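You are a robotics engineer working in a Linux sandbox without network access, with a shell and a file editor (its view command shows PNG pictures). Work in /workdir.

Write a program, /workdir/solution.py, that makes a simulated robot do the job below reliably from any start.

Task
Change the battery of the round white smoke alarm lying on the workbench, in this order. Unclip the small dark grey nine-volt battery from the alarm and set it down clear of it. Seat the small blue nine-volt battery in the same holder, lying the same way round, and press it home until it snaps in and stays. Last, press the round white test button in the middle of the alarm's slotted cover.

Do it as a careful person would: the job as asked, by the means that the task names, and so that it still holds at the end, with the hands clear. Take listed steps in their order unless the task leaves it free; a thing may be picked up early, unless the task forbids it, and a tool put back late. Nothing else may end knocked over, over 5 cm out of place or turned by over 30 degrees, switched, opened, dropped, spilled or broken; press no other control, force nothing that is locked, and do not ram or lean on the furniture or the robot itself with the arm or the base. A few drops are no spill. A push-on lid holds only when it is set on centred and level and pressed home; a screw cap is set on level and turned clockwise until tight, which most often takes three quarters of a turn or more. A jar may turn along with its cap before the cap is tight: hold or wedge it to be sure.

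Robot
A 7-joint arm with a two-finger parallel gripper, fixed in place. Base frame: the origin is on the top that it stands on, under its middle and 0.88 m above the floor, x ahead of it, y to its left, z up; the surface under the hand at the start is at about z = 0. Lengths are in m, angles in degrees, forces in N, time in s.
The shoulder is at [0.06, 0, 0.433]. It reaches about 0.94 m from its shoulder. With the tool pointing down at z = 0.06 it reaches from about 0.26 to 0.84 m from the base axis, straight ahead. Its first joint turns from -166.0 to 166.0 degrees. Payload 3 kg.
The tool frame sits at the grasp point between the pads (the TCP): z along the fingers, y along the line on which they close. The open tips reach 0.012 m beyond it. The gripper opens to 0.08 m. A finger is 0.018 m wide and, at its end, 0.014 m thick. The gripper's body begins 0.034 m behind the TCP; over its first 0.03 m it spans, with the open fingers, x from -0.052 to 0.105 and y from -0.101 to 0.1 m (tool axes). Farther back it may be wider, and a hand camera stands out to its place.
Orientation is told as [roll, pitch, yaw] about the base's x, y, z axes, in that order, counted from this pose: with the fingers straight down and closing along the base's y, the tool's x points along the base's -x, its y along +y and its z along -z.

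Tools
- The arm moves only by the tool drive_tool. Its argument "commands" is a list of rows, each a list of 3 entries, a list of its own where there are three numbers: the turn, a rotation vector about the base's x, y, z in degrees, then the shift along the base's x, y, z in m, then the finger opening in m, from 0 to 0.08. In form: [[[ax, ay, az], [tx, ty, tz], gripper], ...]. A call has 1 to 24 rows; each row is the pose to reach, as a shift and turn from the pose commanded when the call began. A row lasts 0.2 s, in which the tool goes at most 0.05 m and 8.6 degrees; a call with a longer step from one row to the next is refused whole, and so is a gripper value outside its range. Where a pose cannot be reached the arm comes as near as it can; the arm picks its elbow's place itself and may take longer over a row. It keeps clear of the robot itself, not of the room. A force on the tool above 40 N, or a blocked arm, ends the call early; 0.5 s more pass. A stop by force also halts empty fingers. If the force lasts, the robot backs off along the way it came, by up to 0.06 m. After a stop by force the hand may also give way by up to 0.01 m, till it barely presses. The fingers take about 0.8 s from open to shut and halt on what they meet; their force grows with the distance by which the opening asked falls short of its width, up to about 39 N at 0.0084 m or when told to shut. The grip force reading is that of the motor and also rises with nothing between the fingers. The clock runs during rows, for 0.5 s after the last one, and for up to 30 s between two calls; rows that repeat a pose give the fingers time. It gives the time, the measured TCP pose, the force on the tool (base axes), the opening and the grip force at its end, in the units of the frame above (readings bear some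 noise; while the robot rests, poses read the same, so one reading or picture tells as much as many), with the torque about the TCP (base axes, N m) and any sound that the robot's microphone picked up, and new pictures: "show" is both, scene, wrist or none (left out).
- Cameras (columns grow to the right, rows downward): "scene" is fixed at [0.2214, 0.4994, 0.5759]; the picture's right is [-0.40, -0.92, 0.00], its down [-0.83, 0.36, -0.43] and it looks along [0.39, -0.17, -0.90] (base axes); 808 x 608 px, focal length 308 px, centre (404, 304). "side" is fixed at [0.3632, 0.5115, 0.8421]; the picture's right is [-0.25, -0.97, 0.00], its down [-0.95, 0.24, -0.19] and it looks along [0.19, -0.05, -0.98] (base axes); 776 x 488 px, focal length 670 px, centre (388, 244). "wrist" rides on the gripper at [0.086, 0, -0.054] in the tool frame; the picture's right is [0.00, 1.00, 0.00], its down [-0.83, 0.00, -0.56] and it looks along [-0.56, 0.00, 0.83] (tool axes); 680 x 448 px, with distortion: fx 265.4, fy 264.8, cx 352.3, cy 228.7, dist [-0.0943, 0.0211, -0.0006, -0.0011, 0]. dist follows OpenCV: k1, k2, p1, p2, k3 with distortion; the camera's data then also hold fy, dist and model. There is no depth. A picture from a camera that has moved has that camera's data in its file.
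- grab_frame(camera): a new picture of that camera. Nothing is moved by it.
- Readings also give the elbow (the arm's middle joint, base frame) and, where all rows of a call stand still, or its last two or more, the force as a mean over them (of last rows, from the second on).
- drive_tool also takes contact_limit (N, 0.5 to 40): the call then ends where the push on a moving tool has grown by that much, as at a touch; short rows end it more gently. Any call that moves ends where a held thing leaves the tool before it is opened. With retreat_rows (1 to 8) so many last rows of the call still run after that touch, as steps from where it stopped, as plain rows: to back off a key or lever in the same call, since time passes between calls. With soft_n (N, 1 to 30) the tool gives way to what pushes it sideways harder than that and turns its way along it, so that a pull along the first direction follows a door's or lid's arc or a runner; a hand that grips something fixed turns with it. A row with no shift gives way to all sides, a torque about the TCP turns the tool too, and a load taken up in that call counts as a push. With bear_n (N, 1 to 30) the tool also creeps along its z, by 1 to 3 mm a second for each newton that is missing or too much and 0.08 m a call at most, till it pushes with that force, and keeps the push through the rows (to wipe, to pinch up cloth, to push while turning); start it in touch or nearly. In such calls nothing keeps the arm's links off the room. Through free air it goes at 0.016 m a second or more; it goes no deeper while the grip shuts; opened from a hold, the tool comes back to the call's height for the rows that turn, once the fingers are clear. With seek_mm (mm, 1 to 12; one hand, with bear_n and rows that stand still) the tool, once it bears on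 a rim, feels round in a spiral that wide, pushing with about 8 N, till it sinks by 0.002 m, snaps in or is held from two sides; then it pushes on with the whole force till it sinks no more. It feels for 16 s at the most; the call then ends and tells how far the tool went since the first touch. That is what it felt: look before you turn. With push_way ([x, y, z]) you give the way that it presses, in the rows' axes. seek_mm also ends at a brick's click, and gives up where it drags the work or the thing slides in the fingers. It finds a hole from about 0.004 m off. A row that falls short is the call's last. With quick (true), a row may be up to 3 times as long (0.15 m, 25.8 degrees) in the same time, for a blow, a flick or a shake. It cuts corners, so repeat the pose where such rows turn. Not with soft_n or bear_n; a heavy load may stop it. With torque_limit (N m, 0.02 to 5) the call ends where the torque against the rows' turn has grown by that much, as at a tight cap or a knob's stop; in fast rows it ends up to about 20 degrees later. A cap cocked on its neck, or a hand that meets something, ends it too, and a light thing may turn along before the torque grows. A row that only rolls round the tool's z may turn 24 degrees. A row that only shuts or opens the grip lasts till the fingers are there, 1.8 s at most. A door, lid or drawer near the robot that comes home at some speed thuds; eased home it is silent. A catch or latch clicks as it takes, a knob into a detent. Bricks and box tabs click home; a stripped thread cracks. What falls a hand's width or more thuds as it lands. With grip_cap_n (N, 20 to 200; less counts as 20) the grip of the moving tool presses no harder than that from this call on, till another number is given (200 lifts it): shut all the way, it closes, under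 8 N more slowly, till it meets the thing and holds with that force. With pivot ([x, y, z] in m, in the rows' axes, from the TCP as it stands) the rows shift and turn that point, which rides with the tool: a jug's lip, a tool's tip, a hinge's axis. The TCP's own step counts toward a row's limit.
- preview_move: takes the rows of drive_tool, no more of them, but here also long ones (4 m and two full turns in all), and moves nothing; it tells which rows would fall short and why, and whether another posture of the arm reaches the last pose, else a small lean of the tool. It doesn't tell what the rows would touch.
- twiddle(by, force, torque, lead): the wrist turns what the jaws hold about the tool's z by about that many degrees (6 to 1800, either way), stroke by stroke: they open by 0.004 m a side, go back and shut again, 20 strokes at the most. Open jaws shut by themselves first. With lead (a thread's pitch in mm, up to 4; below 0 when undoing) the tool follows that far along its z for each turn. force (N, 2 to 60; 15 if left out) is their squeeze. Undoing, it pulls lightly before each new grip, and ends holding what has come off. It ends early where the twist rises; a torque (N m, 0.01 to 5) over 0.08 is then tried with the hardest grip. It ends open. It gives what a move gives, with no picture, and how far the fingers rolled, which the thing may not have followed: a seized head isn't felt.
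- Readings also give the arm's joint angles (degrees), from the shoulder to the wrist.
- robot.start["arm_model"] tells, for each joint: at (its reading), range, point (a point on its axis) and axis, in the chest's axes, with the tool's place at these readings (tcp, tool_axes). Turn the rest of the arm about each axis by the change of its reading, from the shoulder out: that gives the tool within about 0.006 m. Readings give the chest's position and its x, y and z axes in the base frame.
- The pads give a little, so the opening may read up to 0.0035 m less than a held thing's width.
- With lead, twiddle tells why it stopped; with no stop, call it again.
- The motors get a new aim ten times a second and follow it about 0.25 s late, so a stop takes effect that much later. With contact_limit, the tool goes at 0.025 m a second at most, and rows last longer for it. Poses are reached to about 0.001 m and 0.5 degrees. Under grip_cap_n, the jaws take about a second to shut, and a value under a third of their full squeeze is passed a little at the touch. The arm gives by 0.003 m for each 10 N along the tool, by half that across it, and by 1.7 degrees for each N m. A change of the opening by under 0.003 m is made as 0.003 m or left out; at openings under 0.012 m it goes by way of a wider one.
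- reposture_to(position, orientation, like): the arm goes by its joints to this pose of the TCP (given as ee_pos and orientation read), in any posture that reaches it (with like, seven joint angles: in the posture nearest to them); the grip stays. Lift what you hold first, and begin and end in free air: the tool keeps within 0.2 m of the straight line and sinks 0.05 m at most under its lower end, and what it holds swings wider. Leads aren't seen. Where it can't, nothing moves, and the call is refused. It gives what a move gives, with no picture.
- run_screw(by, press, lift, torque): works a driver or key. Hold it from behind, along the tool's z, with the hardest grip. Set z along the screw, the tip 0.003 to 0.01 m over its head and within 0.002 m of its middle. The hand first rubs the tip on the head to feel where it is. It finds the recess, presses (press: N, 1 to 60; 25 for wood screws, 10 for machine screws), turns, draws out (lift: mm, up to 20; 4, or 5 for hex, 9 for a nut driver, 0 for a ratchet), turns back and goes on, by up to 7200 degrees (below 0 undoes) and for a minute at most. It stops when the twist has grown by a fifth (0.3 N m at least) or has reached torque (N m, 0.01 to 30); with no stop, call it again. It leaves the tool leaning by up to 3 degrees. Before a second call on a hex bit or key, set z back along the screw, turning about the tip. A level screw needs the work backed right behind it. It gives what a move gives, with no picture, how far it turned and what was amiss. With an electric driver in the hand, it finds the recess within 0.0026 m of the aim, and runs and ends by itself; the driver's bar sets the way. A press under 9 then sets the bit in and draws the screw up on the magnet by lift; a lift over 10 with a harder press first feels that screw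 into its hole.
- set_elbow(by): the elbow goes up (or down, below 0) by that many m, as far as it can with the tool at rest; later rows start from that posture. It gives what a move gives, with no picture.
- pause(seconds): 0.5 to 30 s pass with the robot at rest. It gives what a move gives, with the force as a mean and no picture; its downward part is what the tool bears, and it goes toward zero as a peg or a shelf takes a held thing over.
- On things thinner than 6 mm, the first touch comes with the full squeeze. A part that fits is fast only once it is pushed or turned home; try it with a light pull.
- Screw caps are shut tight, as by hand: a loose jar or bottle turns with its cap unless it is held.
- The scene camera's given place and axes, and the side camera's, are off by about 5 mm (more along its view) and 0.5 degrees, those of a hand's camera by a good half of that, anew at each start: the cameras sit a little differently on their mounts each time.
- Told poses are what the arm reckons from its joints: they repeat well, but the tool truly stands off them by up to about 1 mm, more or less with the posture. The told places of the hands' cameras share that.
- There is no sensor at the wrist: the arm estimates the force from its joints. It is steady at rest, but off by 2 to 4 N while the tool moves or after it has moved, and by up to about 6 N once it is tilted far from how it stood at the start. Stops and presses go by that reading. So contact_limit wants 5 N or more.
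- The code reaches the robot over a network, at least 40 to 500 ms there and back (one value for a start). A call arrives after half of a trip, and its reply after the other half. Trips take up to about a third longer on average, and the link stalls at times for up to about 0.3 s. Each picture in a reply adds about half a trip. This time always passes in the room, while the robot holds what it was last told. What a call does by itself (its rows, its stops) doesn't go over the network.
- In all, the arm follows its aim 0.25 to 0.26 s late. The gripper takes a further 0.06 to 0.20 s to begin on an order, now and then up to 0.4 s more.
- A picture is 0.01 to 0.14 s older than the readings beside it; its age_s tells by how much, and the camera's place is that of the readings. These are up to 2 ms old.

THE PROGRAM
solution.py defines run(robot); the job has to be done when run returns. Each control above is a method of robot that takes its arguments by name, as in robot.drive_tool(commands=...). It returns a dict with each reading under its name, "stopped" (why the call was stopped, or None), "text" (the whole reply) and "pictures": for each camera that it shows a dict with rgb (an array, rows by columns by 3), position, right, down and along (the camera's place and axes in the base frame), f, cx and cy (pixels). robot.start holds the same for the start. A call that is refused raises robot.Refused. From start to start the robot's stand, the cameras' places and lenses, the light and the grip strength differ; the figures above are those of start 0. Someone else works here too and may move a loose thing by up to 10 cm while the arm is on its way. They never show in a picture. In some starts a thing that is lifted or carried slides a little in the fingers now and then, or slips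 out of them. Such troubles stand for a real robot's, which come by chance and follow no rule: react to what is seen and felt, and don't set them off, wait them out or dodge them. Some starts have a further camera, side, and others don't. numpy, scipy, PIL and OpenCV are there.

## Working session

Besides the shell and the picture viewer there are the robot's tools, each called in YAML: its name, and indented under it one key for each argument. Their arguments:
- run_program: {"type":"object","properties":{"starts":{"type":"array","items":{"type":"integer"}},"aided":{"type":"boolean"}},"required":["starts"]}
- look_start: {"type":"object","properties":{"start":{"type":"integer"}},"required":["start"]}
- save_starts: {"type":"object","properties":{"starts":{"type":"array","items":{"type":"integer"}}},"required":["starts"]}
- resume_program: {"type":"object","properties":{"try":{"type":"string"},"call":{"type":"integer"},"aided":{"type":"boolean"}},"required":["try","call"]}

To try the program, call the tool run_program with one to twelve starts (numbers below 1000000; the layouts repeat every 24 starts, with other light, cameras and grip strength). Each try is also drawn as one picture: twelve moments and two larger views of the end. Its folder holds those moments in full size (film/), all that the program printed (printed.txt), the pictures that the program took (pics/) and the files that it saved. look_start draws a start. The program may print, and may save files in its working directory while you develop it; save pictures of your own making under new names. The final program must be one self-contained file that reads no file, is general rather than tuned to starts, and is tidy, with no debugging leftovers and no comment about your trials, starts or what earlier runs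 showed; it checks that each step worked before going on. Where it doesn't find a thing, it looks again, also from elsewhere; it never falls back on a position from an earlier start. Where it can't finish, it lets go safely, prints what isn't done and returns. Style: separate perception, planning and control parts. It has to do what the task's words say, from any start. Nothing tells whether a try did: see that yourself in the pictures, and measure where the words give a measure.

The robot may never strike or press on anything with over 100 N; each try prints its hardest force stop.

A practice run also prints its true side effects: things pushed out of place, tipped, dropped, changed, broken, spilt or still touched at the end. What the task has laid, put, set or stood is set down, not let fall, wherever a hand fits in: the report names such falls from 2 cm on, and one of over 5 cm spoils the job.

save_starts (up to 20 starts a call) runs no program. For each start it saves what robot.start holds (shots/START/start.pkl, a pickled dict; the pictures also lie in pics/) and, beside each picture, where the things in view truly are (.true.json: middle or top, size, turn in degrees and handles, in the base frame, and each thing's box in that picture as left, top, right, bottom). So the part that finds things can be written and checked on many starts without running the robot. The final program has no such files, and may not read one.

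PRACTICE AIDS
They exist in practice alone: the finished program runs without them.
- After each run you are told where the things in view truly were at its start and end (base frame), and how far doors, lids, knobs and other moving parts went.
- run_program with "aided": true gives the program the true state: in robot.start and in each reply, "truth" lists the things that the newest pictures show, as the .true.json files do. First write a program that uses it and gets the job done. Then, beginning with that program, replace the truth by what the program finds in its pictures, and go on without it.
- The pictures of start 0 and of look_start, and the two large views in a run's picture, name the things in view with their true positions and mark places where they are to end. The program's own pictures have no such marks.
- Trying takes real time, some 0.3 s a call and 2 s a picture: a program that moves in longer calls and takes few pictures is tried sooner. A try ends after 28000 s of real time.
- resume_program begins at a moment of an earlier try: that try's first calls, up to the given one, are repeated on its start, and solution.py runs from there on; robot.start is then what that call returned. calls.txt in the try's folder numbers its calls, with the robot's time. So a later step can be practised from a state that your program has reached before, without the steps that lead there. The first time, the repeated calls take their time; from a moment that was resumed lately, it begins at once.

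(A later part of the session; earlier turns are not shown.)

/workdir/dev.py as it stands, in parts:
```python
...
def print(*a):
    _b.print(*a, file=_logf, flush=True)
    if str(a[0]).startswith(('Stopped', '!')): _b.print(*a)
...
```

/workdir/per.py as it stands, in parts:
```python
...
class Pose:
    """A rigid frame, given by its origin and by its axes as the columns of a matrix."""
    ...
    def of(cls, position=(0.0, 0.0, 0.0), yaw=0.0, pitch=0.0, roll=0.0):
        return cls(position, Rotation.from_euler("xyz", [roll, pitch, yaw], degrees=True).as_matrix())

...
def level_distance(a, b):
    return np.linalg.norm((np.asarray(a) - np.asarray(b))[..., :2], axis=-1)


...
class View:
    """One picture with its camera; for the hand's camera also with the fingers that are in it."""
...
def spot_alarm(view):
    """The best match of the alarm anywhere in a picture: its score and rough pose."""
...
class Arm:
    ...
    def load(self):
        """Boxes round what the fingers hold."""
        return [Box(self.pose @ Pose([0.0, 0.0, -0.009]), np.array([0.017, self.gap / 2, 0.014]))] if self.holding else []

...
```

```bash
cd /workdir && cat src/2_perception.py
```

```text
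# ======================================================================================
# Perception
# ======================================================================================

SEARCH_RANGE, SEARCH_STEP = 1.08, 0.003
LEAST_LIKENESS = 0.33
DARK, LIGHT = 0.2, 1.0
PAD = rectangle(0.0, HOLDER_Y, 0.027, 0.016, PLATE_TOP - 0.0005)
SLOTS = [rectangle(side * x, COVER_Y, 0.001, 0.018, COVER_TOP + 0.0005)
         for side in (-1, 1) for x in (0.019, 0.024, 0.029)]
LAMP = np.array([-0.047, -0.012, PLATE_TOP])
DOTS = [circle(0.047, -0.012, 0.004, PLATE_TOP, 10), circle(*LAMP[:2], 0.003, PLATE_TOP, 10)]


def label_strokes():
    """The print "9 V" on a battery's top, as four-sided pieces whose long sides are its edges."""
    loop = [[-7.25, 2.1] + 2.85 * heading(a)[:2] for a in range(0, 361, 30)]
    tail = [[-4.2, 1.0], [-4.3, -1.5], [-5.2, -3.6], [-7.2, -4.5], [-8.9, -4.0], [-9.9, -2.8]]
    pieces = []
    for line in (loop, tail, [[2.6, 5.7], [6.7, -5.3]], [[10.8, 5.7], [6.9, -5.3]]):
        points = np.column_stack([np.array(line) / 1000.0, np.full(len(line), BATTERY_HALF[2])])
        side = 0.00115 * unit(np.cross([0.0, 0.0, 1.0], np.gradient(points, axis=0)))
        pieces += [np.array([a - s, b - t, b + t, a + s])
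                   for a, b, s, t in zip(points, points[1:], side, side[1:])]
    return pieces


LABEL = label_strokes()


def alarm_faces(loaded):
    faces = [(PAD, DARK)] + [(dot, DARK) for dot in DOTS]
    if loaded:
        faces.append((SEAT.apply(corners(BATTERY_HALF)), DARK))
        faces.append((SEAT.apply(rectangle(0.0, 0.0, 0.011, 0.005, BATTERY_HALF[2])), 0.5))
    return faces + [(slot, 0.5) for slot in SLOTS]


@dataclass
class Edges:
    """Points on an object's edges, each with the edge's direction and the way to its light side."""
    points: np.ndarray
    along: np.ndarray
    lighter: np.ndarray

    @classmethod
    def of_line(cls, a, b, lighter, spacing):
        count = max(1, round(np.linalg.norm(b - a) / spacing))
        points = a + np.outer((np.arange(count) + 0.5) / count, b - a)
        return cls(points, np.tile(unit(b - a), (count, 1)), np.tile(unit(lighter), (count, 1)))

    @classmethod
    def of_patches(cls, patches, shade, spacing, sides=(0, 1, 2, 3)):
        """The borders of level, anticlockwise four-sided patches of the given shade."""
        up = [0.0, 0.0, 1.0 if shade == DARK else -1.0]
        ends = [(patch[i], patch[(i + 1) % 4]) for patch in patches for i in sides]
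        return cls.join([cls.of_line(a, b, np.cross(b - a, up), spacing) for a, b in ends])

    @classmethod
    def join(cls, parts):
        return cls(*(np.concatenate([getattr(part, name) for part in parts])
                     for name in ("points", "along", "lighter")))

    def select(self, keep):
        return Edges(self.points[keep], self.along[keep], self.lighter[keep])


ALARM_EDGES = Edges.join([Edges.of_patches(SLOTS, DARK, 0.005, (1, 3)),
                          Edges.of_patches(SLOTS + SLOTS + SLOTS, DARK, 0.005, (0, 2)),
                          Edges.of_patches([PAD], DARK, 0.0025)])
LABEL_EDGES = Edges.of_patches(LABEL, LIGHT, 0.002, (0, 2))


def battery_outline(eye):
    """The outline of a battery's rounded box as seen from a point in the battery's frame."""
    core, parts = BATTERY_HALF - BATTERY_ROUNDING, []
    for axis, first, second in itertools.product(range(3), (-1, 1), (-1, 1)):
        i, j = (axis + 1) % 3, (axis + 2) % 3
        if (first * eye[i] > BATTERY_HALF[i]) == (second * eye[j] > BATTERY_HALF[j]):
            continue
        middle, reach = np.zeros(3), np.eye(3)[axis] * core[axis]
        middle[i], middle[j] = first * core[i], second * core[j]
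        outward = unit(np.cross(reach, middle - eye))
        outward *= np.sign(outward @ middle)
        middle += BATTERY_ROUNDING * outward
        parts.append(Edges.of_line(middle - reach, middle + reach, outward, 0.0015))
    return Edges.join(parts)


class View:
    """One picture with its camera; for the hand's camera also with the fingers that are in it."""

    def __init__(self, picture, hand=None, gap=None, mount=np.zeros(6)):
        self.rgb = picture["rgb"].astype(np.float32)
        self.told = Pose(picture["position"], np.column_stack([picture[k] for k in ("right", "down", "along")]))
        self.camera = self.told.nudged(mount)
        self.focal = np.array([picture["f"], picture.get("fy", picture["f"])])
        self.centre = np.array([picture["cx"], picture["cy"]])
        self.distortion = picture.get("dist", np.zeros(5))
        self.hand = hand
        self.fingers = [] if hand is None else finger_boxes(hand, gap)
        self.rows_in_use = self.rgb.shape[0] * (1.0 if hand is None else 0.92)
        self.red = self.rgb[..., 0].copy()
        self.unblue = 200.0 + self.rgb[..., 0] - self.rgb[..., 2]

    def channel(self, blue):
        """An image in which blue things, or else dark ones, stand out as dark."""
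        return self.unblue if blue else self.red

    def mounted(self, mount):
        view = copy.copy(self)
        view.camera = self.told.nudged(mount)
        return view

    @property
    def eye(self):
        return self.camera.position

    def project(self, points, camera=None):
        local = (camera or self.camera).inverse().apply(points)
        depth = np.maximum(local[..., 2], 1e-3)
        x, y = np.clip(local[..., 0] / depth, -3.0, 3.0), np.clip(local[..., 1] / depth, -3.0, 3.0)
        k1, k2, p1, p2, k3 = self.distortion
        r2 = x * x + y * y
        radial = 1.0 + r2 * (k1 + r2 * (k2 + r2 * k3))
        bent = [x * radial + 2 * p1 * x * y + p2 * (r2 + 2 * x * x),
                y * radial + 2 * p2 * x * y + p1 * (r2 + 2 * y * y)]
        return np.stack(bent, axis=-1) * self.focal + self.centre

    def shows(self, points, obstacles=(), margin=0.0015):
        u, v = np.moveaxis(self.project(points), -1, 0)
        shown = (u > 2) & (u < self.rgb.shape[1] - 3) & (v > 2) & (v < self.rows_in_use - 3)
        for box in [*self.fingers, *obstacles]:
            shown &= ~box.hides(self.eye, points, margin)
        return shown

    def sample(self, image, points):
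        pixels = self.project(points).astype(np.float32)
        return cv2.remap(image, pixels[..., 0], pixels[..., 1], cv2.INTER_LINEAR, borderMode=cv2.BORDER_REPLICATE)

    def pixel_size(self, point):
        return np.linalg.norm(point - self.eye) / self.focal[0]

    def onto_plane(self, points, z):
        """Where the lines of sight through the points meet the level plane at z."""
        rays = points - self.eye
        return self.eye + rays * ((z - self.eye[2]) / rays[..., 2:])


def raster_middle(half, step):
    return np.round(np.broadcast_to(half, 2) / step).astype(int)


def plane_grid(frame, half, step):
    """Points of a raster in a frame's xy plane: columns along x, rows along y."""
    x, y = np.meshgrid(*(np.arange(-count, count + 1) * step for count in raster_middle(half, step)))
    return frame.apply(np.stack([x, y, np.zeros_like(x)], axis=-1))


def level_picture(view, grid, step, blue):
    """A channel on a raster, divided by the light ground so that soft shadows drop out."""
    image, shown = view.sample(view.channel(blue), grid), view.shows(grid, margin=0.003)
    if not shown.any():
        return np.ones_like(image)
    image[~shown] = np.median(image[shown])
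    width = int(0.05 / step) | 1
    ground = cv2.morphologyEx(cv2.GaussianBlur(image, (0, 0), 1.5), cv2.MORPH_CLOSE, np.ones((width, width), np.uint8))
    flat = image / (cv2.GaussianBlur(ground, (0, 0), width / 8) + 10.0)
    flat[~shown] = np.percentile(flat[shown], 60)
    return flat


def strongest(strength, grid, least, count):
    """The peaks of a raster, with their places, as far as the arm could get to them."""
    distance = np.linalg.norm(grid[..., :2], axis=-1)
    peaks = (strength == ndimage.maximum_filter(strength, 11)) & (strength > least)
    peaks &= (distance > 0.2) & (distance < 1.0)
    return sorted(zip(strength[peaks], grid[peaks]), key=first, reverse=True)[:count]


def white_discs(view):
    """Discs of the alarm's size that are less yellow than the wood around them."""
    grid = plane_grid(Pose([0.0, 0.0, 0.015]), SEARCH_RANGE, SEARCH_STEP)
    rgb, shown = view.sample(view.rgb, grid), view.shows(grid)
    warmth = (rgb[..., 0] - rgb[..., 2]) / (rgb[..., 0] + rgb[..., 2] + 40.0)
    usual = cv2.medianBlur(np.clip(128 + 500 * warmth, 0, 255).astype(np.uint8), 75)
    warmth = np.clip(warmth - (usual - 128.0) / 500, -0.05, 0.02) * shown
    warmth = cv2.GaussianBlur(warmth.astype(np.float32), (0, 0), 1.0)
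    distance = np.linalg.norm(plane_grid(Pose(), 1.35 * ALARM_RADIUS, SEARCH_STEP), axis=-1)
    disc = (distance > ALARM_RADIUS).astype(np.float32)
    scores = np.pad(cv2.matchTemplate(warmth, disc, cv2.TM_CCOEFF_NORMED), len(disc) // 2)
    return strongest(scores * shown, grid, 0.3, 6)


def paint(patches, ground, half, step):
    """A template of convex patches, given with their shades in the frame of its raster."""
    middle = raster_middle(half, step)
    canvas = np.full(3 * (2 * middle[::-1] + 1), ground, np.float32)
    for points, shade in patches:
        fine = 3 * (points[:, :2] / step + middle) + 1
        cv2.fillConvexPoly(canvas, cv2.convexHull(np.round(16 * fine).astype(np.int32)), shade, shift=4)
    return cv2.resize(canvas, tuple(2 * middle + 1), interpolation=cv2.INTER_AREA)


def match_faces(views, faces, guess, half, slack, turns, blue=False):
    """Slide a model, drawn at each turn from a guess, over the pictures; give the best score and pose."""
    everything = guess.apply(np.concatenate([points for points, _ in faces]))
    splits = np.cumsum([len(points) for points, _ in faces])[:-1]
    frame = Pose.of([*guess.position[:2], everything[:, 2].mean()], guess.yaw)
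    pixel = min(view.pixel_size(frame.position) for view in views)
    step = max(np.min(half) / 40, 0.6 * pixel, slack / 20)
    margin = round(slack / step)
    grid = plane_grid(frame, (raster_middle(half, step) + margin) * step, step)
    images = [level_picture(view, grid, step, blue) for view in views]
    best = (-1.0, guess)
    for turn in turns:
        turning, scores = frame @ Pose.of(yaw=turn) @ frame.inverse(), 0.0
        for view, image in zip(views, images):
            drawn = frame.inverse().apply(view.onto_plane(turning.apply(everything), frame.position[2]))
            template = paint(zip(np.split(drawn, splits), (shade for _, shade in faces)), LIGHT, half, step)
            template = cv2.GaussianBlur(template, (0, 0), max(0.6, 0.8 * pixel / step))
            scores += cv2.matchTemplate(image, template, cv2.TM_CCOEFF_NORMED) / len(views)
        _, score, _, place = cv2.minMaxLoc(scores)
        if score > best[0]:
            best = (score, (turning @ guess).shifted(frame.axes[:, :2] @ (np.array(place) - margin) * step))
    return best


@dataclass
class EdgeMatch:
    """Model points, the pixels of a view at which their edges were found, and the edges' normals there."""
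    view: View
    points: np.ndarray
    pixels: np.ndarray
    normals: np.ndarray
    sought: int

    def errors(self, pose, camera=None):
        return np.sum((self.view.project(pose.apply(self.points), camera) - self.pixels) * self.normals, axis=1)


def match_edges(view, image, edges, pose, obstacles, reach):
    """Seek each visible model edge in one of the view's images, up to a reach in pixels across it."""
    edges = edges.select(view.shows(pose.apply(edges.points), obstacles))
    if not len(edges.points):
        return EdgeMatch(view, np.zeros((0, 3)), np.zeros((0, 2)), np.zeros((0, 2)), 0)
    pixels, ahead, aside = (view.project(pose.apply(edges.points + 1e-4 * way))
                            for way in (0.0, edges.along, edges.lighter))
    tangents = unit(ahead - pixels)
    normals = tangents[:, ::-1] * [1.0, -1.0]
    normals *= np.sign(np.sum(normals * (aside - pixels), axis=1, keepdims=True))
    offsets = np.arange(-reach - 1.5, reach + 1.6, 0.25)
    profiles = 0.0
    for slide in (-1.0, 0.0, 1.0):
        spots = ((pixels + slide * tangents)[:, None] + offsets[:, None] * normals[:, None]).astype(np.float32)
        profiles += cv2.remap(image, spots[..., 0], spots[..., 1], cv2.INTER_LINEAR) / 3.0
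    slopes = 4.0 * ndimage.gaussian_filter1d(profiles, 2.5, axis=1, order=1, mode="nearest")
    is_peak = (slopes >= np.roll(slopes, 1, axis=1)) & (slopes > np.roll(slopes, -1, axis=1)) & (abs(offsets) <= reach)
    merit = np.where(is_peak, slopes, 0.0) * np.exp(-0.5 * (offsets / reach) ** 2)
    rows, peak = np.arange(len(merit)), np.clip(merit.argmax(axis=1), 1, len(offsets) - 2)
    before, top, after = (slopes[rows, peak + i] for i in (-1, 0, 1))
    found = offsets[peak] + 0.125 * (after - before) / np.maximum(2 * top - before - after, 1e-6)
    good = merit[rows, peak] > max(3.0, 0.15 * np.percentile(top, 75))
    return EdgeMatch(view, edges.points[good], (pixels + found[:, None] * normals)[good], normals[good], len(good))


@dataclass
class Sighting:
    """A fitted pose, and the share of the model's edges that the pictures bear out."""
    pose: Pose
    support: float
    matches: list


LYING = np.array([0.02, 0.02, 0.0, 0.0, 0.0, 30.0])
UNSURE = np.array([0.02, 0.02, 0.003, 0.3, 0.3, 30.0])
LOOSE = np.array([0.02, 0.02, 0.02, 30.0, 30.0, 30.0])
GRIPPED = np.array([0.001, 0.02, 0.02, 30.0, 1.0, 1.0])


def fit_edges(views, stages, guess, freedom, obstacles=(), blue=False):
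    """Refine a pose in stages, each a function that gives edges for an eye point, and a reach in m.

    The freedom tells how far the pose may stray from the guess in and about its own axes.
    """
    pose, amounts = guess, np.zeros(6)

    def errors(amounts):
        trial = guess.nudged(amounts * freedom)
        return np.concatenate([match.errors(trial) for match in matches])

    for edges_for, reach in stages:
        pixels = [max(1.5, reach / view.pixel_size(pose.position)) for view in views]
        matches = [match_edges(view, view.channel(blue), edges_for(pose.inverse().apply(view.eye)),
                               pose, obstacles, within) for view, within in zip(views, pixels)]
        if sum(len(match.points) for match in matches) < 25:
            return Sighting(pose, 0.0, matches)
        amounts = least_squares(lambda a: np.concatenate([errors(a), a]), amounts,
                                loss="cauchy", f_scale=max(0.7, np.mean(pixels) / 4), max_nfev=15).x
        pose = guess.nudged(amounts * freedom)
    return Sighting(pose, np.sum(abs(errors(amounts)) < 1.2) / sum(match.sought for match in matches), matches)


def match_alarm(view, guess, slack, turns):
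    return max((match_faces([view], alarm_faces(loaded), guess, 0.052, slack, turns) for loaded in (True, False)), key=first)


def spot_alarm(view):
    """The best match of the alarm anywhere in a picture: its score and rough pose."""
    best = (0.0, None)
    for roundness, place in white_discs(view):
        likeness, pose = match_alarm(view, Pose([*place[:2], 0.0]), 0.01, range(0, 360, 10))
        best = max(best, (roundness * likeness, pose), key=first)
    return best


def alarm_leads(views):
    """Places at which the views seem to show the alarm; those that several agree on first."""
    spots = [(score, pose.position) for score, pose in map(spot_alarm, views) if score > LEAST_LIKENESS]
    backed = [(score + sum(more for more, other in spots if level_distance(other, place) < 0.04), place)
              for score, place in spots]
    return [place for _, place in sorted(backed, key=first, reverse=True)]


def find_alarm(view, guess=None, obstacles=(), freedom=LYING):
    """The alarm in a close picture, by its slots and its holder: near a guess, or else anywhere.

    Gives a sighting, or None if the alarm is not there.
    """
    guess = guess or spot_alarm(view)[1]
    if guess is None:
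        return None
    cover = Pose([0.0, COVER_Y, 0.0])
    slots = [(cover.inverse().apply(slot), DARK) for slot in SLOTS]
    depths = (0.0, -0.01, 0.01) if freedom[2] else (0.0,)
    guesses = [(guess @ cover).shifted(depth * unit(guess.position - view.eye)) for depth in depths]
    found = [match_faces([view], slots, start, (0.034, 0.021), 0.012, np.arange(-12, 13, 1.5)) for start in guesses]
    pose = max(found, key=first)[1] @ cover.inverse()
    obstacles = [*obstacles, Box(pose @ SEAT, BATTERY_HALF),
                 Box(pose @ COVER.pose.raised(-0.002), COVER.half - [0.001, 0.001, 0.0])]
    edges = ALARM_EDGES.select(view.shows(pose.apply(ALARM_EDGES.points), obstacles))
    sighting = fit_edges([view], [(lambda eye: edges, reach) for reach in (0.002, 0.0012, 0.001)], pose, freedom)
    return sighting if sighting.support > 0.7 else None


def calibrate(sightings):
    """How the hand's camera truly sits on its mount, and the alarm's pose; None if the sightings disagree."""
    usual = np.array([0.003, 0.003, 0.005, 0.3, 0.3, 0.3])
    guess = sightings[-1].pose.laid_flat()

    def misses(amounts):
        pose = guess.nudged(amounts[6:] * LYING)
        return [m.errors(pose, m.view.told.nudged(amounts[:6] * usual)) for s in sightings for m in s.matches]

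    best = least_squares(lambda a: np.concatenate([*misses(a), 3.0 * a[:6], 0.01 * a[6:]]),
                         np.zeros(12), loss="soft_l1").x
    print("error", max(np.mean(abs(miss)) for miss in misses(best)))
    if max(np.mean(abs(miss)) for miss in misses(best)) > 0.6:
        return None
    return best[:6] * usual, guess.nudged(best[6:] * LYING)


def lamp_is_lit(view, alarm):
    """Whether the alarm's lamp, which is black when it is off, is about as bright as the plate round it."""
    lamp, plate = (np.median(view.sample(view.rgb, alarm.apply(circle(*LAMP[:2], radius, LAMP[2]))[None])[..., 1])
                   for radius in (0.001, 0.007))
    print("lamp", lamp, plate)
    return lamp > 0.6 * plate


def clutter(view, grid, alarm):
    """For each point of a raster, from 0 to 1, how unlike it looks to the bare bench round the alarm."""
    rgb = cv2.GaussianBlur(view.sample(view.rgb, grid), (0, 0), 1.0) + 10.0
    distance, shown = level_distance(grid, alarm.position), view.shows(grid, margin=0.004)
    ring = shown & (distance > ALARM_RADIUS + 0.02) & (distance < ALARM_RADIUS + 0.06)
    shade = np.log(rgb / np.median(rgb[ring], axis=0))
    unlike = np.hypot(shade.mean(axis=-1) / 0.5, (shade[..., 0] - shade[..., 2]) / 0.2)
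    return np.where(shown, np.minimum(unlike, 1.0) ** 2, 1.0) * (distance > ALARM_RADIUS)


def is_blue(views, place):
    points = plane_grid(Pose(place), 0.006, 0.002)
    rgb = np.concatenate([view.sample(view.rgb, points)[view.shows(points)] for view in views])
    return len(rgb) > 0 and np.percentile((rgb[:, 2] - rgb[:, 0]) / (rgb[:, 2] + rgb[:, 0] + 20.0), 70) > 0.22


def battery_spots(views, blue, around):
    """Places at which two views or more, and all that show them, see a battery-sized spot of the colour."""
    grid = plane_grid(Pose([*around[:2], 0.018]), 0.26, SEARCH_STEP)
    shown = np.array([view.shows(grid, margin=0.003) for view in views])
    darkness = np.where(shown, [1.0 - level_picture(view, grid, SEARCH_STEP, blue) for view in views], 1.0)
    darkness = darkness.min(axis=0) * (shown.sum(axis=0) > 1)
    narrow, wide = (cv2.GaussianBlur(darkness, (0, 0), blur / SEARCH_STEP) for blur in (0.01, 0.03))
    return [place for _, place in strongest((narrow - wide) * (level_distance(grid, around) < 0.19), grid, 0.04, 6)]


def label_likeness(view, battery):
    """How well the view shows the battery's print where it belongs, read the right way round."""
    step, half = 0.0004, np.array([0.015, 0.008])
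    top = battery @ Pose([0.0, 0.0, BATTERY_HALF[2]])
    if unit(view.eye - top.position) @ top.axes[:, 2] < 0.25:
        return 0.0
    image = view.sample(view.red, plane_grid(top, half + 0.002, step))
    template = cv2.GaussianBlur(paint([(piece, LIGHT) for piece in LABEL], DARK, half, step), (0, 0), 1.5)
    return cv2.matchTemplate(image, template, cv2.TM_CCOEFF_NORMED).max()


def read_label(views, battery):
    """Of the four poses that have the same outline, the one that the print agrees with; else None."""
    poses = [battery @ Pose.of(yaw=yaw, roll=roll) for yaw in (0.0, 180.0) for roll in (0.0, 180.0)]
    likeness, pose = max(((label_likeness(view, pose), pose) for pose in poses for view in views), key=first)
    return pose if likeness > 0.72 else None


def fit_battery(views, blue, guess, freedom, obstacles=(), reach=0.003, labelled=True):
    def details(eye):
        print_shows = labelled and unit(eye)[2] > 0.4
        return Edges.join([battery_outline(eye)] + [LABEL_EDGES] * int(print_shows))

    stages = [(battery_outline, reach), (battery_outline, reach / 2), (details, 0.002), (details, 0.001)]
    return fit_edges(views, stages, guess, freedom, obstacles, blue)


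def track_battery(views, blue, guess, alarm):
    """The battery within some millimetres of a guess, resting as the guess does; None if it is not there."""
    lying = np.concatenate([abs(guess.axes.T) @ part for part in (LYING[:3], LYING[3:])])
    pose = fit_battery(views, blue, guess, lying, alarm_boxes(alarm), 0.007, labelled=False).pose
    labelled = read_label(views, pose)
    sighting = fit_battery(views, blue, labelled or pose, lying, alarm_boxes(alarm), labelled=bool(labelled))
    return sighting.pose if sighting.support > 0.6 and is_blue(views, pose.position) == blue else None


def stands_out(views, blue, battery, alarm):
    """The share of the battery's outline at which the pictures are darker inside it than outside."""
    shares = []
    for view in views:
        outline = battery_outline(battery.inverse().apply(view.eye))
        inside, outside = (view.sample(view.channel(blue), battery.apply(outline.points + way * outline.lighter)[None])[0]
                           for way in (-0.002, 0.002))
        shown = view.shows(battery.apply(outline.points), alarm_boxes(alarm))
        shares.append(np.mean(shown & (inside < 0.82 * outside)))
    return np.mean(sorted(shares)[-3:])


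def ways_to_lie(place, alarm):
    """The attitudes that a battery may have at a place, each with the height of its lowest point."""
    from_rim = level_distance(place, alarm.position) - ALARM_RADIUS
    ways = list(itertools.product(RESTS + PROPPED * int(from_rim < 0.035), [0.0])) if from_rim > -0.02 else []
    if from_rim < 0.01:
        ways += [*itertools.product(RESTS + PROPPED, [PLATE_TOP]), *itertools.product(RESTS, [COVER_TOP])]
    return ways


def find_battery(views, blue, alarm, around):
    """A battery near a place, however it lies or stands, from views out of several sides; or None."""
    guesses = []
    for place in battery_spots(views, blue, around):
        clear = [view for view in views if view.shows(place)]
        for rest, floor in ways_to_lie(place, alarm):
            faces = [(rest.apply(corners(BATTERY_HALF - 0.0004)), DARK)]
            guess = Pose(place).at_height(floor - lowest(rest))
            score, pose = match_faces(clear, faces, guess, 0.038, 0.025, range(0, 180, 12), blue)
            if is_blue(views, pose.position) == blue:
                guesses.append((score, pose @ rest))
    fits = [fit_battery(views, blue, guess, LOOSE, alarm_boxes(alarm), 0.007, labelled=False)
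            for _, guess in sorted(guesses, key=first, reverse=True)[:12]]
    merits = [fit.support * (1.0 if read_label(views, fit.pose) else stands_out(views, blue, fit.pose, alarm))
              for fit in fits]
    print("merit", np.round(merits, 2))
    if max(merits, default=0.0) < 0.42:
        return None
    pose = fits[np.argmax(merits)].pose
    pose = read_label(views, pose) or min((pose, pose @ Pose.of(roll=180.0)), key=lambda pose: pose.axes[2, 2])
    for floor in (0.0, PLATE_TOP):
        if abs(lowest(pose) - floor) < 0.004 and abs(pose.axes[2]).max() > 0.99:
            return track_battery(views, blue, at_rest(pose, floor), alarm) or pose
    return pose


def find_held_battery(view, expected):
    """The blue battery between the fingers, where it may have slid or swung; None if it is not there."""
    guesses = [expected.raised(-slide) @ Pose.of(roll=swing)
               for slide in (0.0, 0.008) for swing in (0.0, -15.0, 15.0, -35.0, 35.0)]
    best = max((fit_battery([view], True, guess, GRIPPED, reach=0.01) for guess in guesses), key=lambda s: s.support)
    return best.pose if best.support > 0.6 else None
```

```bash
cd /workdir && cat exp_move.py dev.py exp_fault.py build.sh; cat runs/020_start6/printed.txt | tail -40; ls runs | tail -20
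```

```text
import random as _random
def _wrapm(name, before):
    f = getattr(Job, name)
    def g(self, *a, **k):
        key = '_did_' + name
        if not hasattr(self, key):
            setattr(self, key, 1)
            rnd = _random.Random(int(1e4 * sum(self.arm.robot.start['ee_pos'])) + len(name))
            before(self, rnd)
        return f(self, *a, **k)
    setattr(Job, name, g)
def _alarm(self, rnd):
    d, a, y = rnd.uniform(0.02, 0.1), rnd.uniform(130, 320), rnd.uniform(-25, 25)
    self.alarm = Pose.of(self.alarm.position + d * heading(a), self.alarm.yaw + y)
    print('!alarm belief off', round(d, 3), round(a), round(y))
def _both(self, rnd):
    _alarm(self, rnd)
    d, a, y = rnd.uniform(0.01, 0.1), rnd.choice([rnd.uniform(120, 150), rnd.uniform(290, 320)]), rnd.uniform(-15, 15)
    self.loose[NEW] = Pose.of(self.loose[NEW].position + d * heading(a), self.loose[NEW].yaw + y)
    print('!blue belief off', round(d, 3), round(a), round(y))
_wrapm('remove_old', _both); _wrapm('aim_at_seat', _alarm); _wrapm('test_alarm', _alarm)


import pickle as _pickle, time as _time, traceback as _tb
import builtins as _b
_logf = open('log.txt', 'w') if __name__ != 'per' else None
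def print(*a):
    _b.print(*a, file=_logf, flush=True)
    if str(a[0]).startswith(('Stopped', '!')): _b.print(*a)
class _Log:
    def __init__(s, r):
        s._r = r; s.start = r.start; s.Refused = r.Refused; s.n = 0
    def __getattr__(s, name):
        f = getattr(s._r, name)
        def call(**k):
            r = f(**k); s.n += 1
            who = '>'.join(x.name for x in _tb.extract_stack()[:-1] if x.name not in ('run', '_run', 'drive', '<genexpr>', '<module>') and x.filename == _tb.extract_stack()[-1].filename)
            ex = {a: b for a, b in r.items() if a not in ('stopped', 'text', 'time_s', 'ee_pos', 'orientation', 'force', 'moment', 'finger_gap', 'gripper_force', 'joint angles', 'elbow', "joints allow a turn about the tool's z of", 'chest position', 'chest axes', 'truth', 'pictures', 'mean force') and not a.startswith('stop')}
            print('#%d' % s.n, r.get('time_s'), who, r.get('ee_pos'), r.get('orientation'), 'F', r.get('force'), 'g', r.get('finger_gap'), (r.get('stopped') or '')[:90], ex or '')
            if r.get('pictures'):
                _pickle.dump(r, open('r%03d.pkl' % s.n, 'wb'))
                if r.get('truth'): print('      ', [(t['name'][:3], t['centre'], t.get('yaw'), t.get('tilt')) for t in r['truth'] if t['name'] == 'smoke alarm' or 'volt' in t['name']])
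            return r
        return call
_run = run
def run(robot):
    np.set_printoptions(precision=4, suppress=True)
    _run(_Log(robot))

import random as _random
_carry = Arm.carry
def _faulty(self, route):
    job = _job[0]
    rnd = _random.Random(int(1e4 * sum(self.robot.start['ee_pos'])) + _SEED + 7 * len(_done))
    kind = 'old' if job.loose[OLD] is None else 'new'
    if kind in _done:
        return _carry(self, route)
    _done.append(kind)
    if not _carry(self, route[:1]):
        return False
    a = job.alarm.inverse().apply(route[0].position)[:2]; b = job.alarm.inverse().apply(route[1].position)[:2]
    ts = [t for t in np.linspace(0, 1, 100) if 0.02 < np.linalg.norm(a + t * (b - a)) < 0.078]
    t = rnd.choice(ts)
    p = job.alarm.apply([*(a + t * (b - a)), route[0].position[2]])
    self.move(Pose(p, route[0].axes), STEADY)
    self.fingers(OPEN)
    print('!dropped', kind, a + t * (b - a))
    return False
Arm.carry = _faulty
_done, _job, _SEED = [], [], 0
_init = Job.__init__
def _i(self, robot):
    _init(self, robot); _job.append(self)
Job.__init__ = _i
#!/bin/bash
cd /workdir
python - "$@" <<'P'
import glob,sys
s='\n\n\n'.join(open(f).read().strip('\n') for f in sorted(glob.glob('src/*.py')))+'\n'
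open('per.py','w').write(s)
open('solution.py','w').write(s+''.join(open(f).read() for f in sys.argv[1:]))
P
!alarm belief off 0.051 283 -13
!blue belief off 0.044 139 -14
!alarm belief off 0.077 175 -25
Stopped because the hand met something on its way. Not done: seating the new battery, pressing the test button.
017_start14
017_start3
017_start8
017_start9
018_start10
018_start15
019_start11
019_start12
019_start16
019_start17
019_start18
019_start19
019_start20
019_start21
019_start22
019_start23
020_start13
020_start20
020_start4
020_start6
```

View /workdir/start0/pics/000_scene.png

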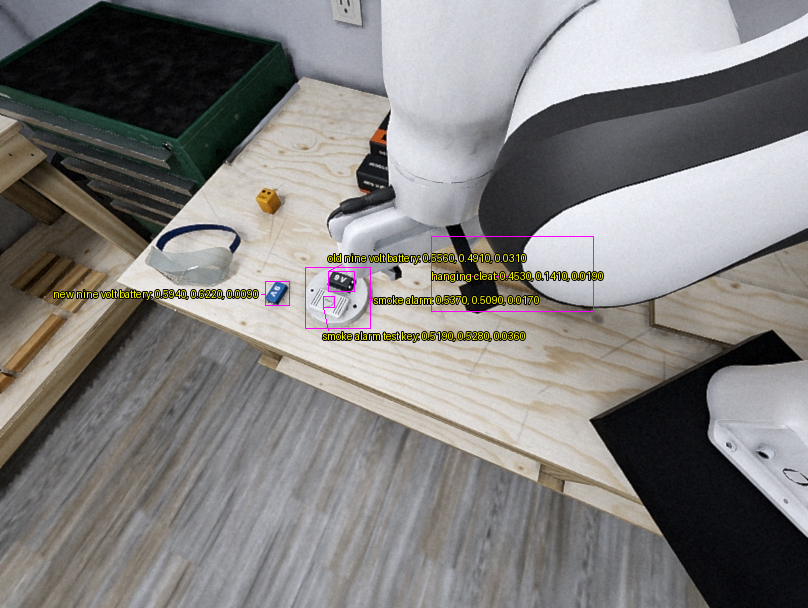

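```bash
cd /workdir && ./build.sh && cat > t20.py <<'E'
import pickle, glob, json, time, numpy as np
from per import *
from multiprocessing import Pool
def one(s):
    st = pickle.load(open(f'shots/{s}/start.pkl','rb'))
    tr = None
    for f in glob.glob(f'shots/{s}/pics/*.true.json'):
        d = json.load(open(f))
        for t in (d if isinstance(d, list) else d.get('things', d)):
            if isinstance(t, dict) and t.get('name') == 'smoke alarm': tr = np.array(t['centre'])
    hand = Pose.of(st['ee_pos'], *st['orientation'][::-1])
    out = []
    for name, pic in st['pictures'].items():
        v = View(pic, hand, 0.08) if name == 'wrist' else View(pic)
        t = time.process_time()
        sc, p = spot_alarm(v)
        out.append(f"{name} {sc:.2f} {level_distance(p.position, tr) if p else -1:.3f} y{p.yaw if p else 0:.0f} t{time.process_time()-t:.1f}")
    return s, np.round(st['ee_pos'],2), np.round(tr[:2],2), out
cv2.setNumThreads(1)
with Pool(6) as P:
    for r in P.map(one, range(24)): print(*r)
E
python t20.py; grep -n "lead\|search_alarm" runs/020_start6/log.txt | cut -c1-200 | tail -12
```

```text
0 [0.4  0.38 0.26] [0.54 0.51] ['scene 0.74 0.005 y-140 t0.5', 'wrist 0.72 0.001 y-140 t0.8', 'side 0.68 0.007 y-130 t0.5']
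1 [0.36 0.36 0.25] [0.5  0.54] ['scene 0.69 0.008 y-130 t0.5', 'wrist 0.67 0.008 y-130 t0.8', 'side 0.68 0.002 y-130 t0.5']
2 [0.39 0.29 0.23] [0.47 0.51] ['scene 0.76 0.007 y-130 t0.5', 'wrist 0.65 0.001 y-140 t0.8', 'side 0.64 0.004 y-130 t0.5']
3 [0.37 0.23 0.26] [0.54 0.51] ['scene 0.75 0.002 y-130 t0.4', 'wrist 0.67 0.001 y-140 t0.8', 'side 0.63 0.004 y-130 t0.5']
4 [0.12 0.4  0.26] [0.5  0.54] ['scene 0.76 0.003 y-130 t0.5', 'wrist 0.64 0.009 y-150 t0.8', 'side 0.64 0.007 y-130 t0.5']
5 [0.08 0.48 0.24] [0.47 0.51] ['scene 0.52 0.006 y-130 t0.5', 'wrist 0.69 0.006 y-140 t0.7', 'side 0.66 0.002 y-130 t0.5']
6 [0.26 0.42 0.29] [0.54 0.51] ['scene 0.77 0.005 y-130 t0.5', 'wrist 0.73 0.002 y-140 t0.7', 'side 0.66 0.009 y-140 t0.5']
7 [0.03 0.52 0.27] [0.5  0.54] ['scene 0.76 0.011 y-130 t0.5', 'wrist 0.67 0.012 y-150 t0.8', 'side 0.75 0.006 y-130 t0.5']
8 [0.41 0.25 0.26] [0.47 0.51] ['scene 0.74 0.006 y-130 t0.4', 'wrist 0.52 0.006 y-140 t0.8', 'side 0.69 0.003 y-140 t0.5']
9 [0.47 0.12 0.32] [0.5  0.54] ['scene 0.77 0.005 y-140 t0.4', 'wrist 0.47 0.003 y-140 t0.8', 'side 0.66 0.004 y-130 t0.5']
10 [0.48 0.09 0.31] [0.47 0.51] ['scene 0.75 0.001 y-140 t0.4', 'wrist 0.50 0.337 y50 t0.8', 'side 0.63 0.004 y-130 t0.5']
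11 [0.46 0.32 0.31] [0.5  0.54] ['scene 0.74 0.006 y-140 t0.4', 'wrist 0.63 0.003 y-140 t0.8', 'side 0.58 0.003 y-130 t0.5']
12 [0.45 0.17 0.24] [0.47 0.51] ['scene 0.79 0.009 y-140 t0.4', 'wrist 0.51 0.003 y-140 t0.8', 'side 0.61 0.002 y-130 t0.5']
13 [0.01 0.48 0.27] [0.5  0.54] ['scene 0.71 0.010 y-130 t0.4', 'wrist 0.67 0.004 y-150 t0.7', 'side 0.57 0.005 y-130 t0.5']
14 [0.29 0.38 0.31] [0.47 0.51] ['scene 0.73 0.003 y-130 t0.5', 'wrist 0.63 0.004 y-130 t0.7', 'side 0.63 0.002 y-130 t0.5']
15 [0.36 0.24 0.23] [0.5  0.54] ['scene 0.76 0.003 y-130 t0.4', 'wrist 0.62 0.006 y-140 t0.8', 'side 0.65 0.002 y-130 t0.5']
16 [0.18 0.39 0.33] [0.47 0.51] ['scene 0.74 0.012 y-130 t0.5', 'wrist 0.33 0.387 y-150 t0.8', 'side 0.73 0.007 y-130 t0.5']
17 [0.56 0.04 0.26] [0.47 0.51] ['scene 0.71 0.011 y-130 t0.4', 'wrist 0.40 0.328 y-130 t0.8', 'side 0.62 0.008 y-130 t0.5']
18 [0.5  0.06 0.28] [0.47 0.51] ['scene 0.78 0.008 y-140 t0.4', 'wrist 0.57 0.343 y50 t0.8', 'side 0.62 0.002 y-140 t0.5']
19 [0.47 0.31 0.32] [0.47 0.51] ['scene 0.76 0.009 y-130 t0.4', 'wrist 0.63 0.004 y-140 t0.8', 'side 0.69 0.008 y-130 t0.5']
20 [0.5  0.21 0.23] [0.47 0.51] ['scene 0.74 0.011 y-130 t0.4', 'wrist 0.49 0.009 y-140 t0.8', 'side 0.67 0.005 y-130 t0.5']
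21 [0.1  0.41 0.23] [0.47 0.51] ['scene 0.73 0.013 y-140 t0.5', 'wrist 0.69 0.004 y-140 t0.8', 'side 0.69 0.008 y-130 t0.5']
22 [0.41 0.29 0.24] [0.47 0.51] ['scene 0.77 0.006 y-130 t0.4', 'wrist 0.42 0.003 y-140 t0.8', 'side 0.67 0.005 y-130 t0.5']
23 [0.   0.43 0.27] [0.47 0.51] ['scene 0.75 0.001 y-130 t0.4', 'wrist 0.72 0.004 y-140 t0.7', 'side 0.67 0.005 y-130 t0.5']
3:#2 None survey>first_found>view_alarm>search_alarm>look_around None None F None g None  {'taken': ''}
5:#3 None survey>first_found>view_alarm>search_alarm>look_around None None F None g None  {'taken': ''}
7:#4 4.9 survey>first_found>view_alarm>search_alarm>hop>move [0.5379, 0.5147, 0.2897] [-0.1, 0.1, 47.2] F [-1.0, 0.3, 0.1] g 0.0801  
8:#5 5.6 survey>first_found>view_alarm>search_alarm>look [0.5374, 0.5144, 0.2896] [-0.2, 0.0, 47.0] F [-0.6, -0.6, 0.2] g 0.0801  
10:lead 0.6647122
11:#6 8.2 survey>first_found>view_alarm>search_alarm>look_from>hop>move [0.5389, 0.506, 0.1798] [-0.2, 0.0, 47.0] F [0.2, 0.4, 1.9] g 0.0801  
12:#7 9.0 survey>first_found>view_alarm>search_alarm>look_from>look [0.5387, 0.5061, 0.1799] [-0.2, 0.0, 47.0] F [0.3, 0.4, 1.9] g 0.0801  
109:#77 116.6 seat_new>lay_in_holder>g>aim_at_seat>hover>search_alarm>look_around>look [0.4705, 0.4887, 0.0616] [0.0, 19.8, -70.1] F [-0.4, 1.4, 0.6] g 0.0444  
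111:#78 None seat_new>lay_in_holder>g>aim_at_seat>hover>search_alarm>look_around None None F None g None  {'taken': ''}
113:#79 None seat_new>lay_in_holder>g>aim_at_seat>hover>search_alarm>look_around None None F None g None  {'taken': ''}
115:#80 120.0 seat_new>lay_in_holder>g>aim_at_seat>hover>search_alarm>hop>rise>move [0.4706, 0.4884, 0.29] [-0.1, 19.8, -70.1] F [0.9, 0.7, -1.4] g 0.0444  
116:#81 124.8 seat_new>lay_in_holder>g>aim_at_seat>hover>search_alarm>hop>move [0.6396, -0.0686, 0.2901] [-0.1, 7.1, -43.9] F [0.9, -1.2, -0.2] g 0.0444 stopped in row 17: the arm was blocked (hand on
```

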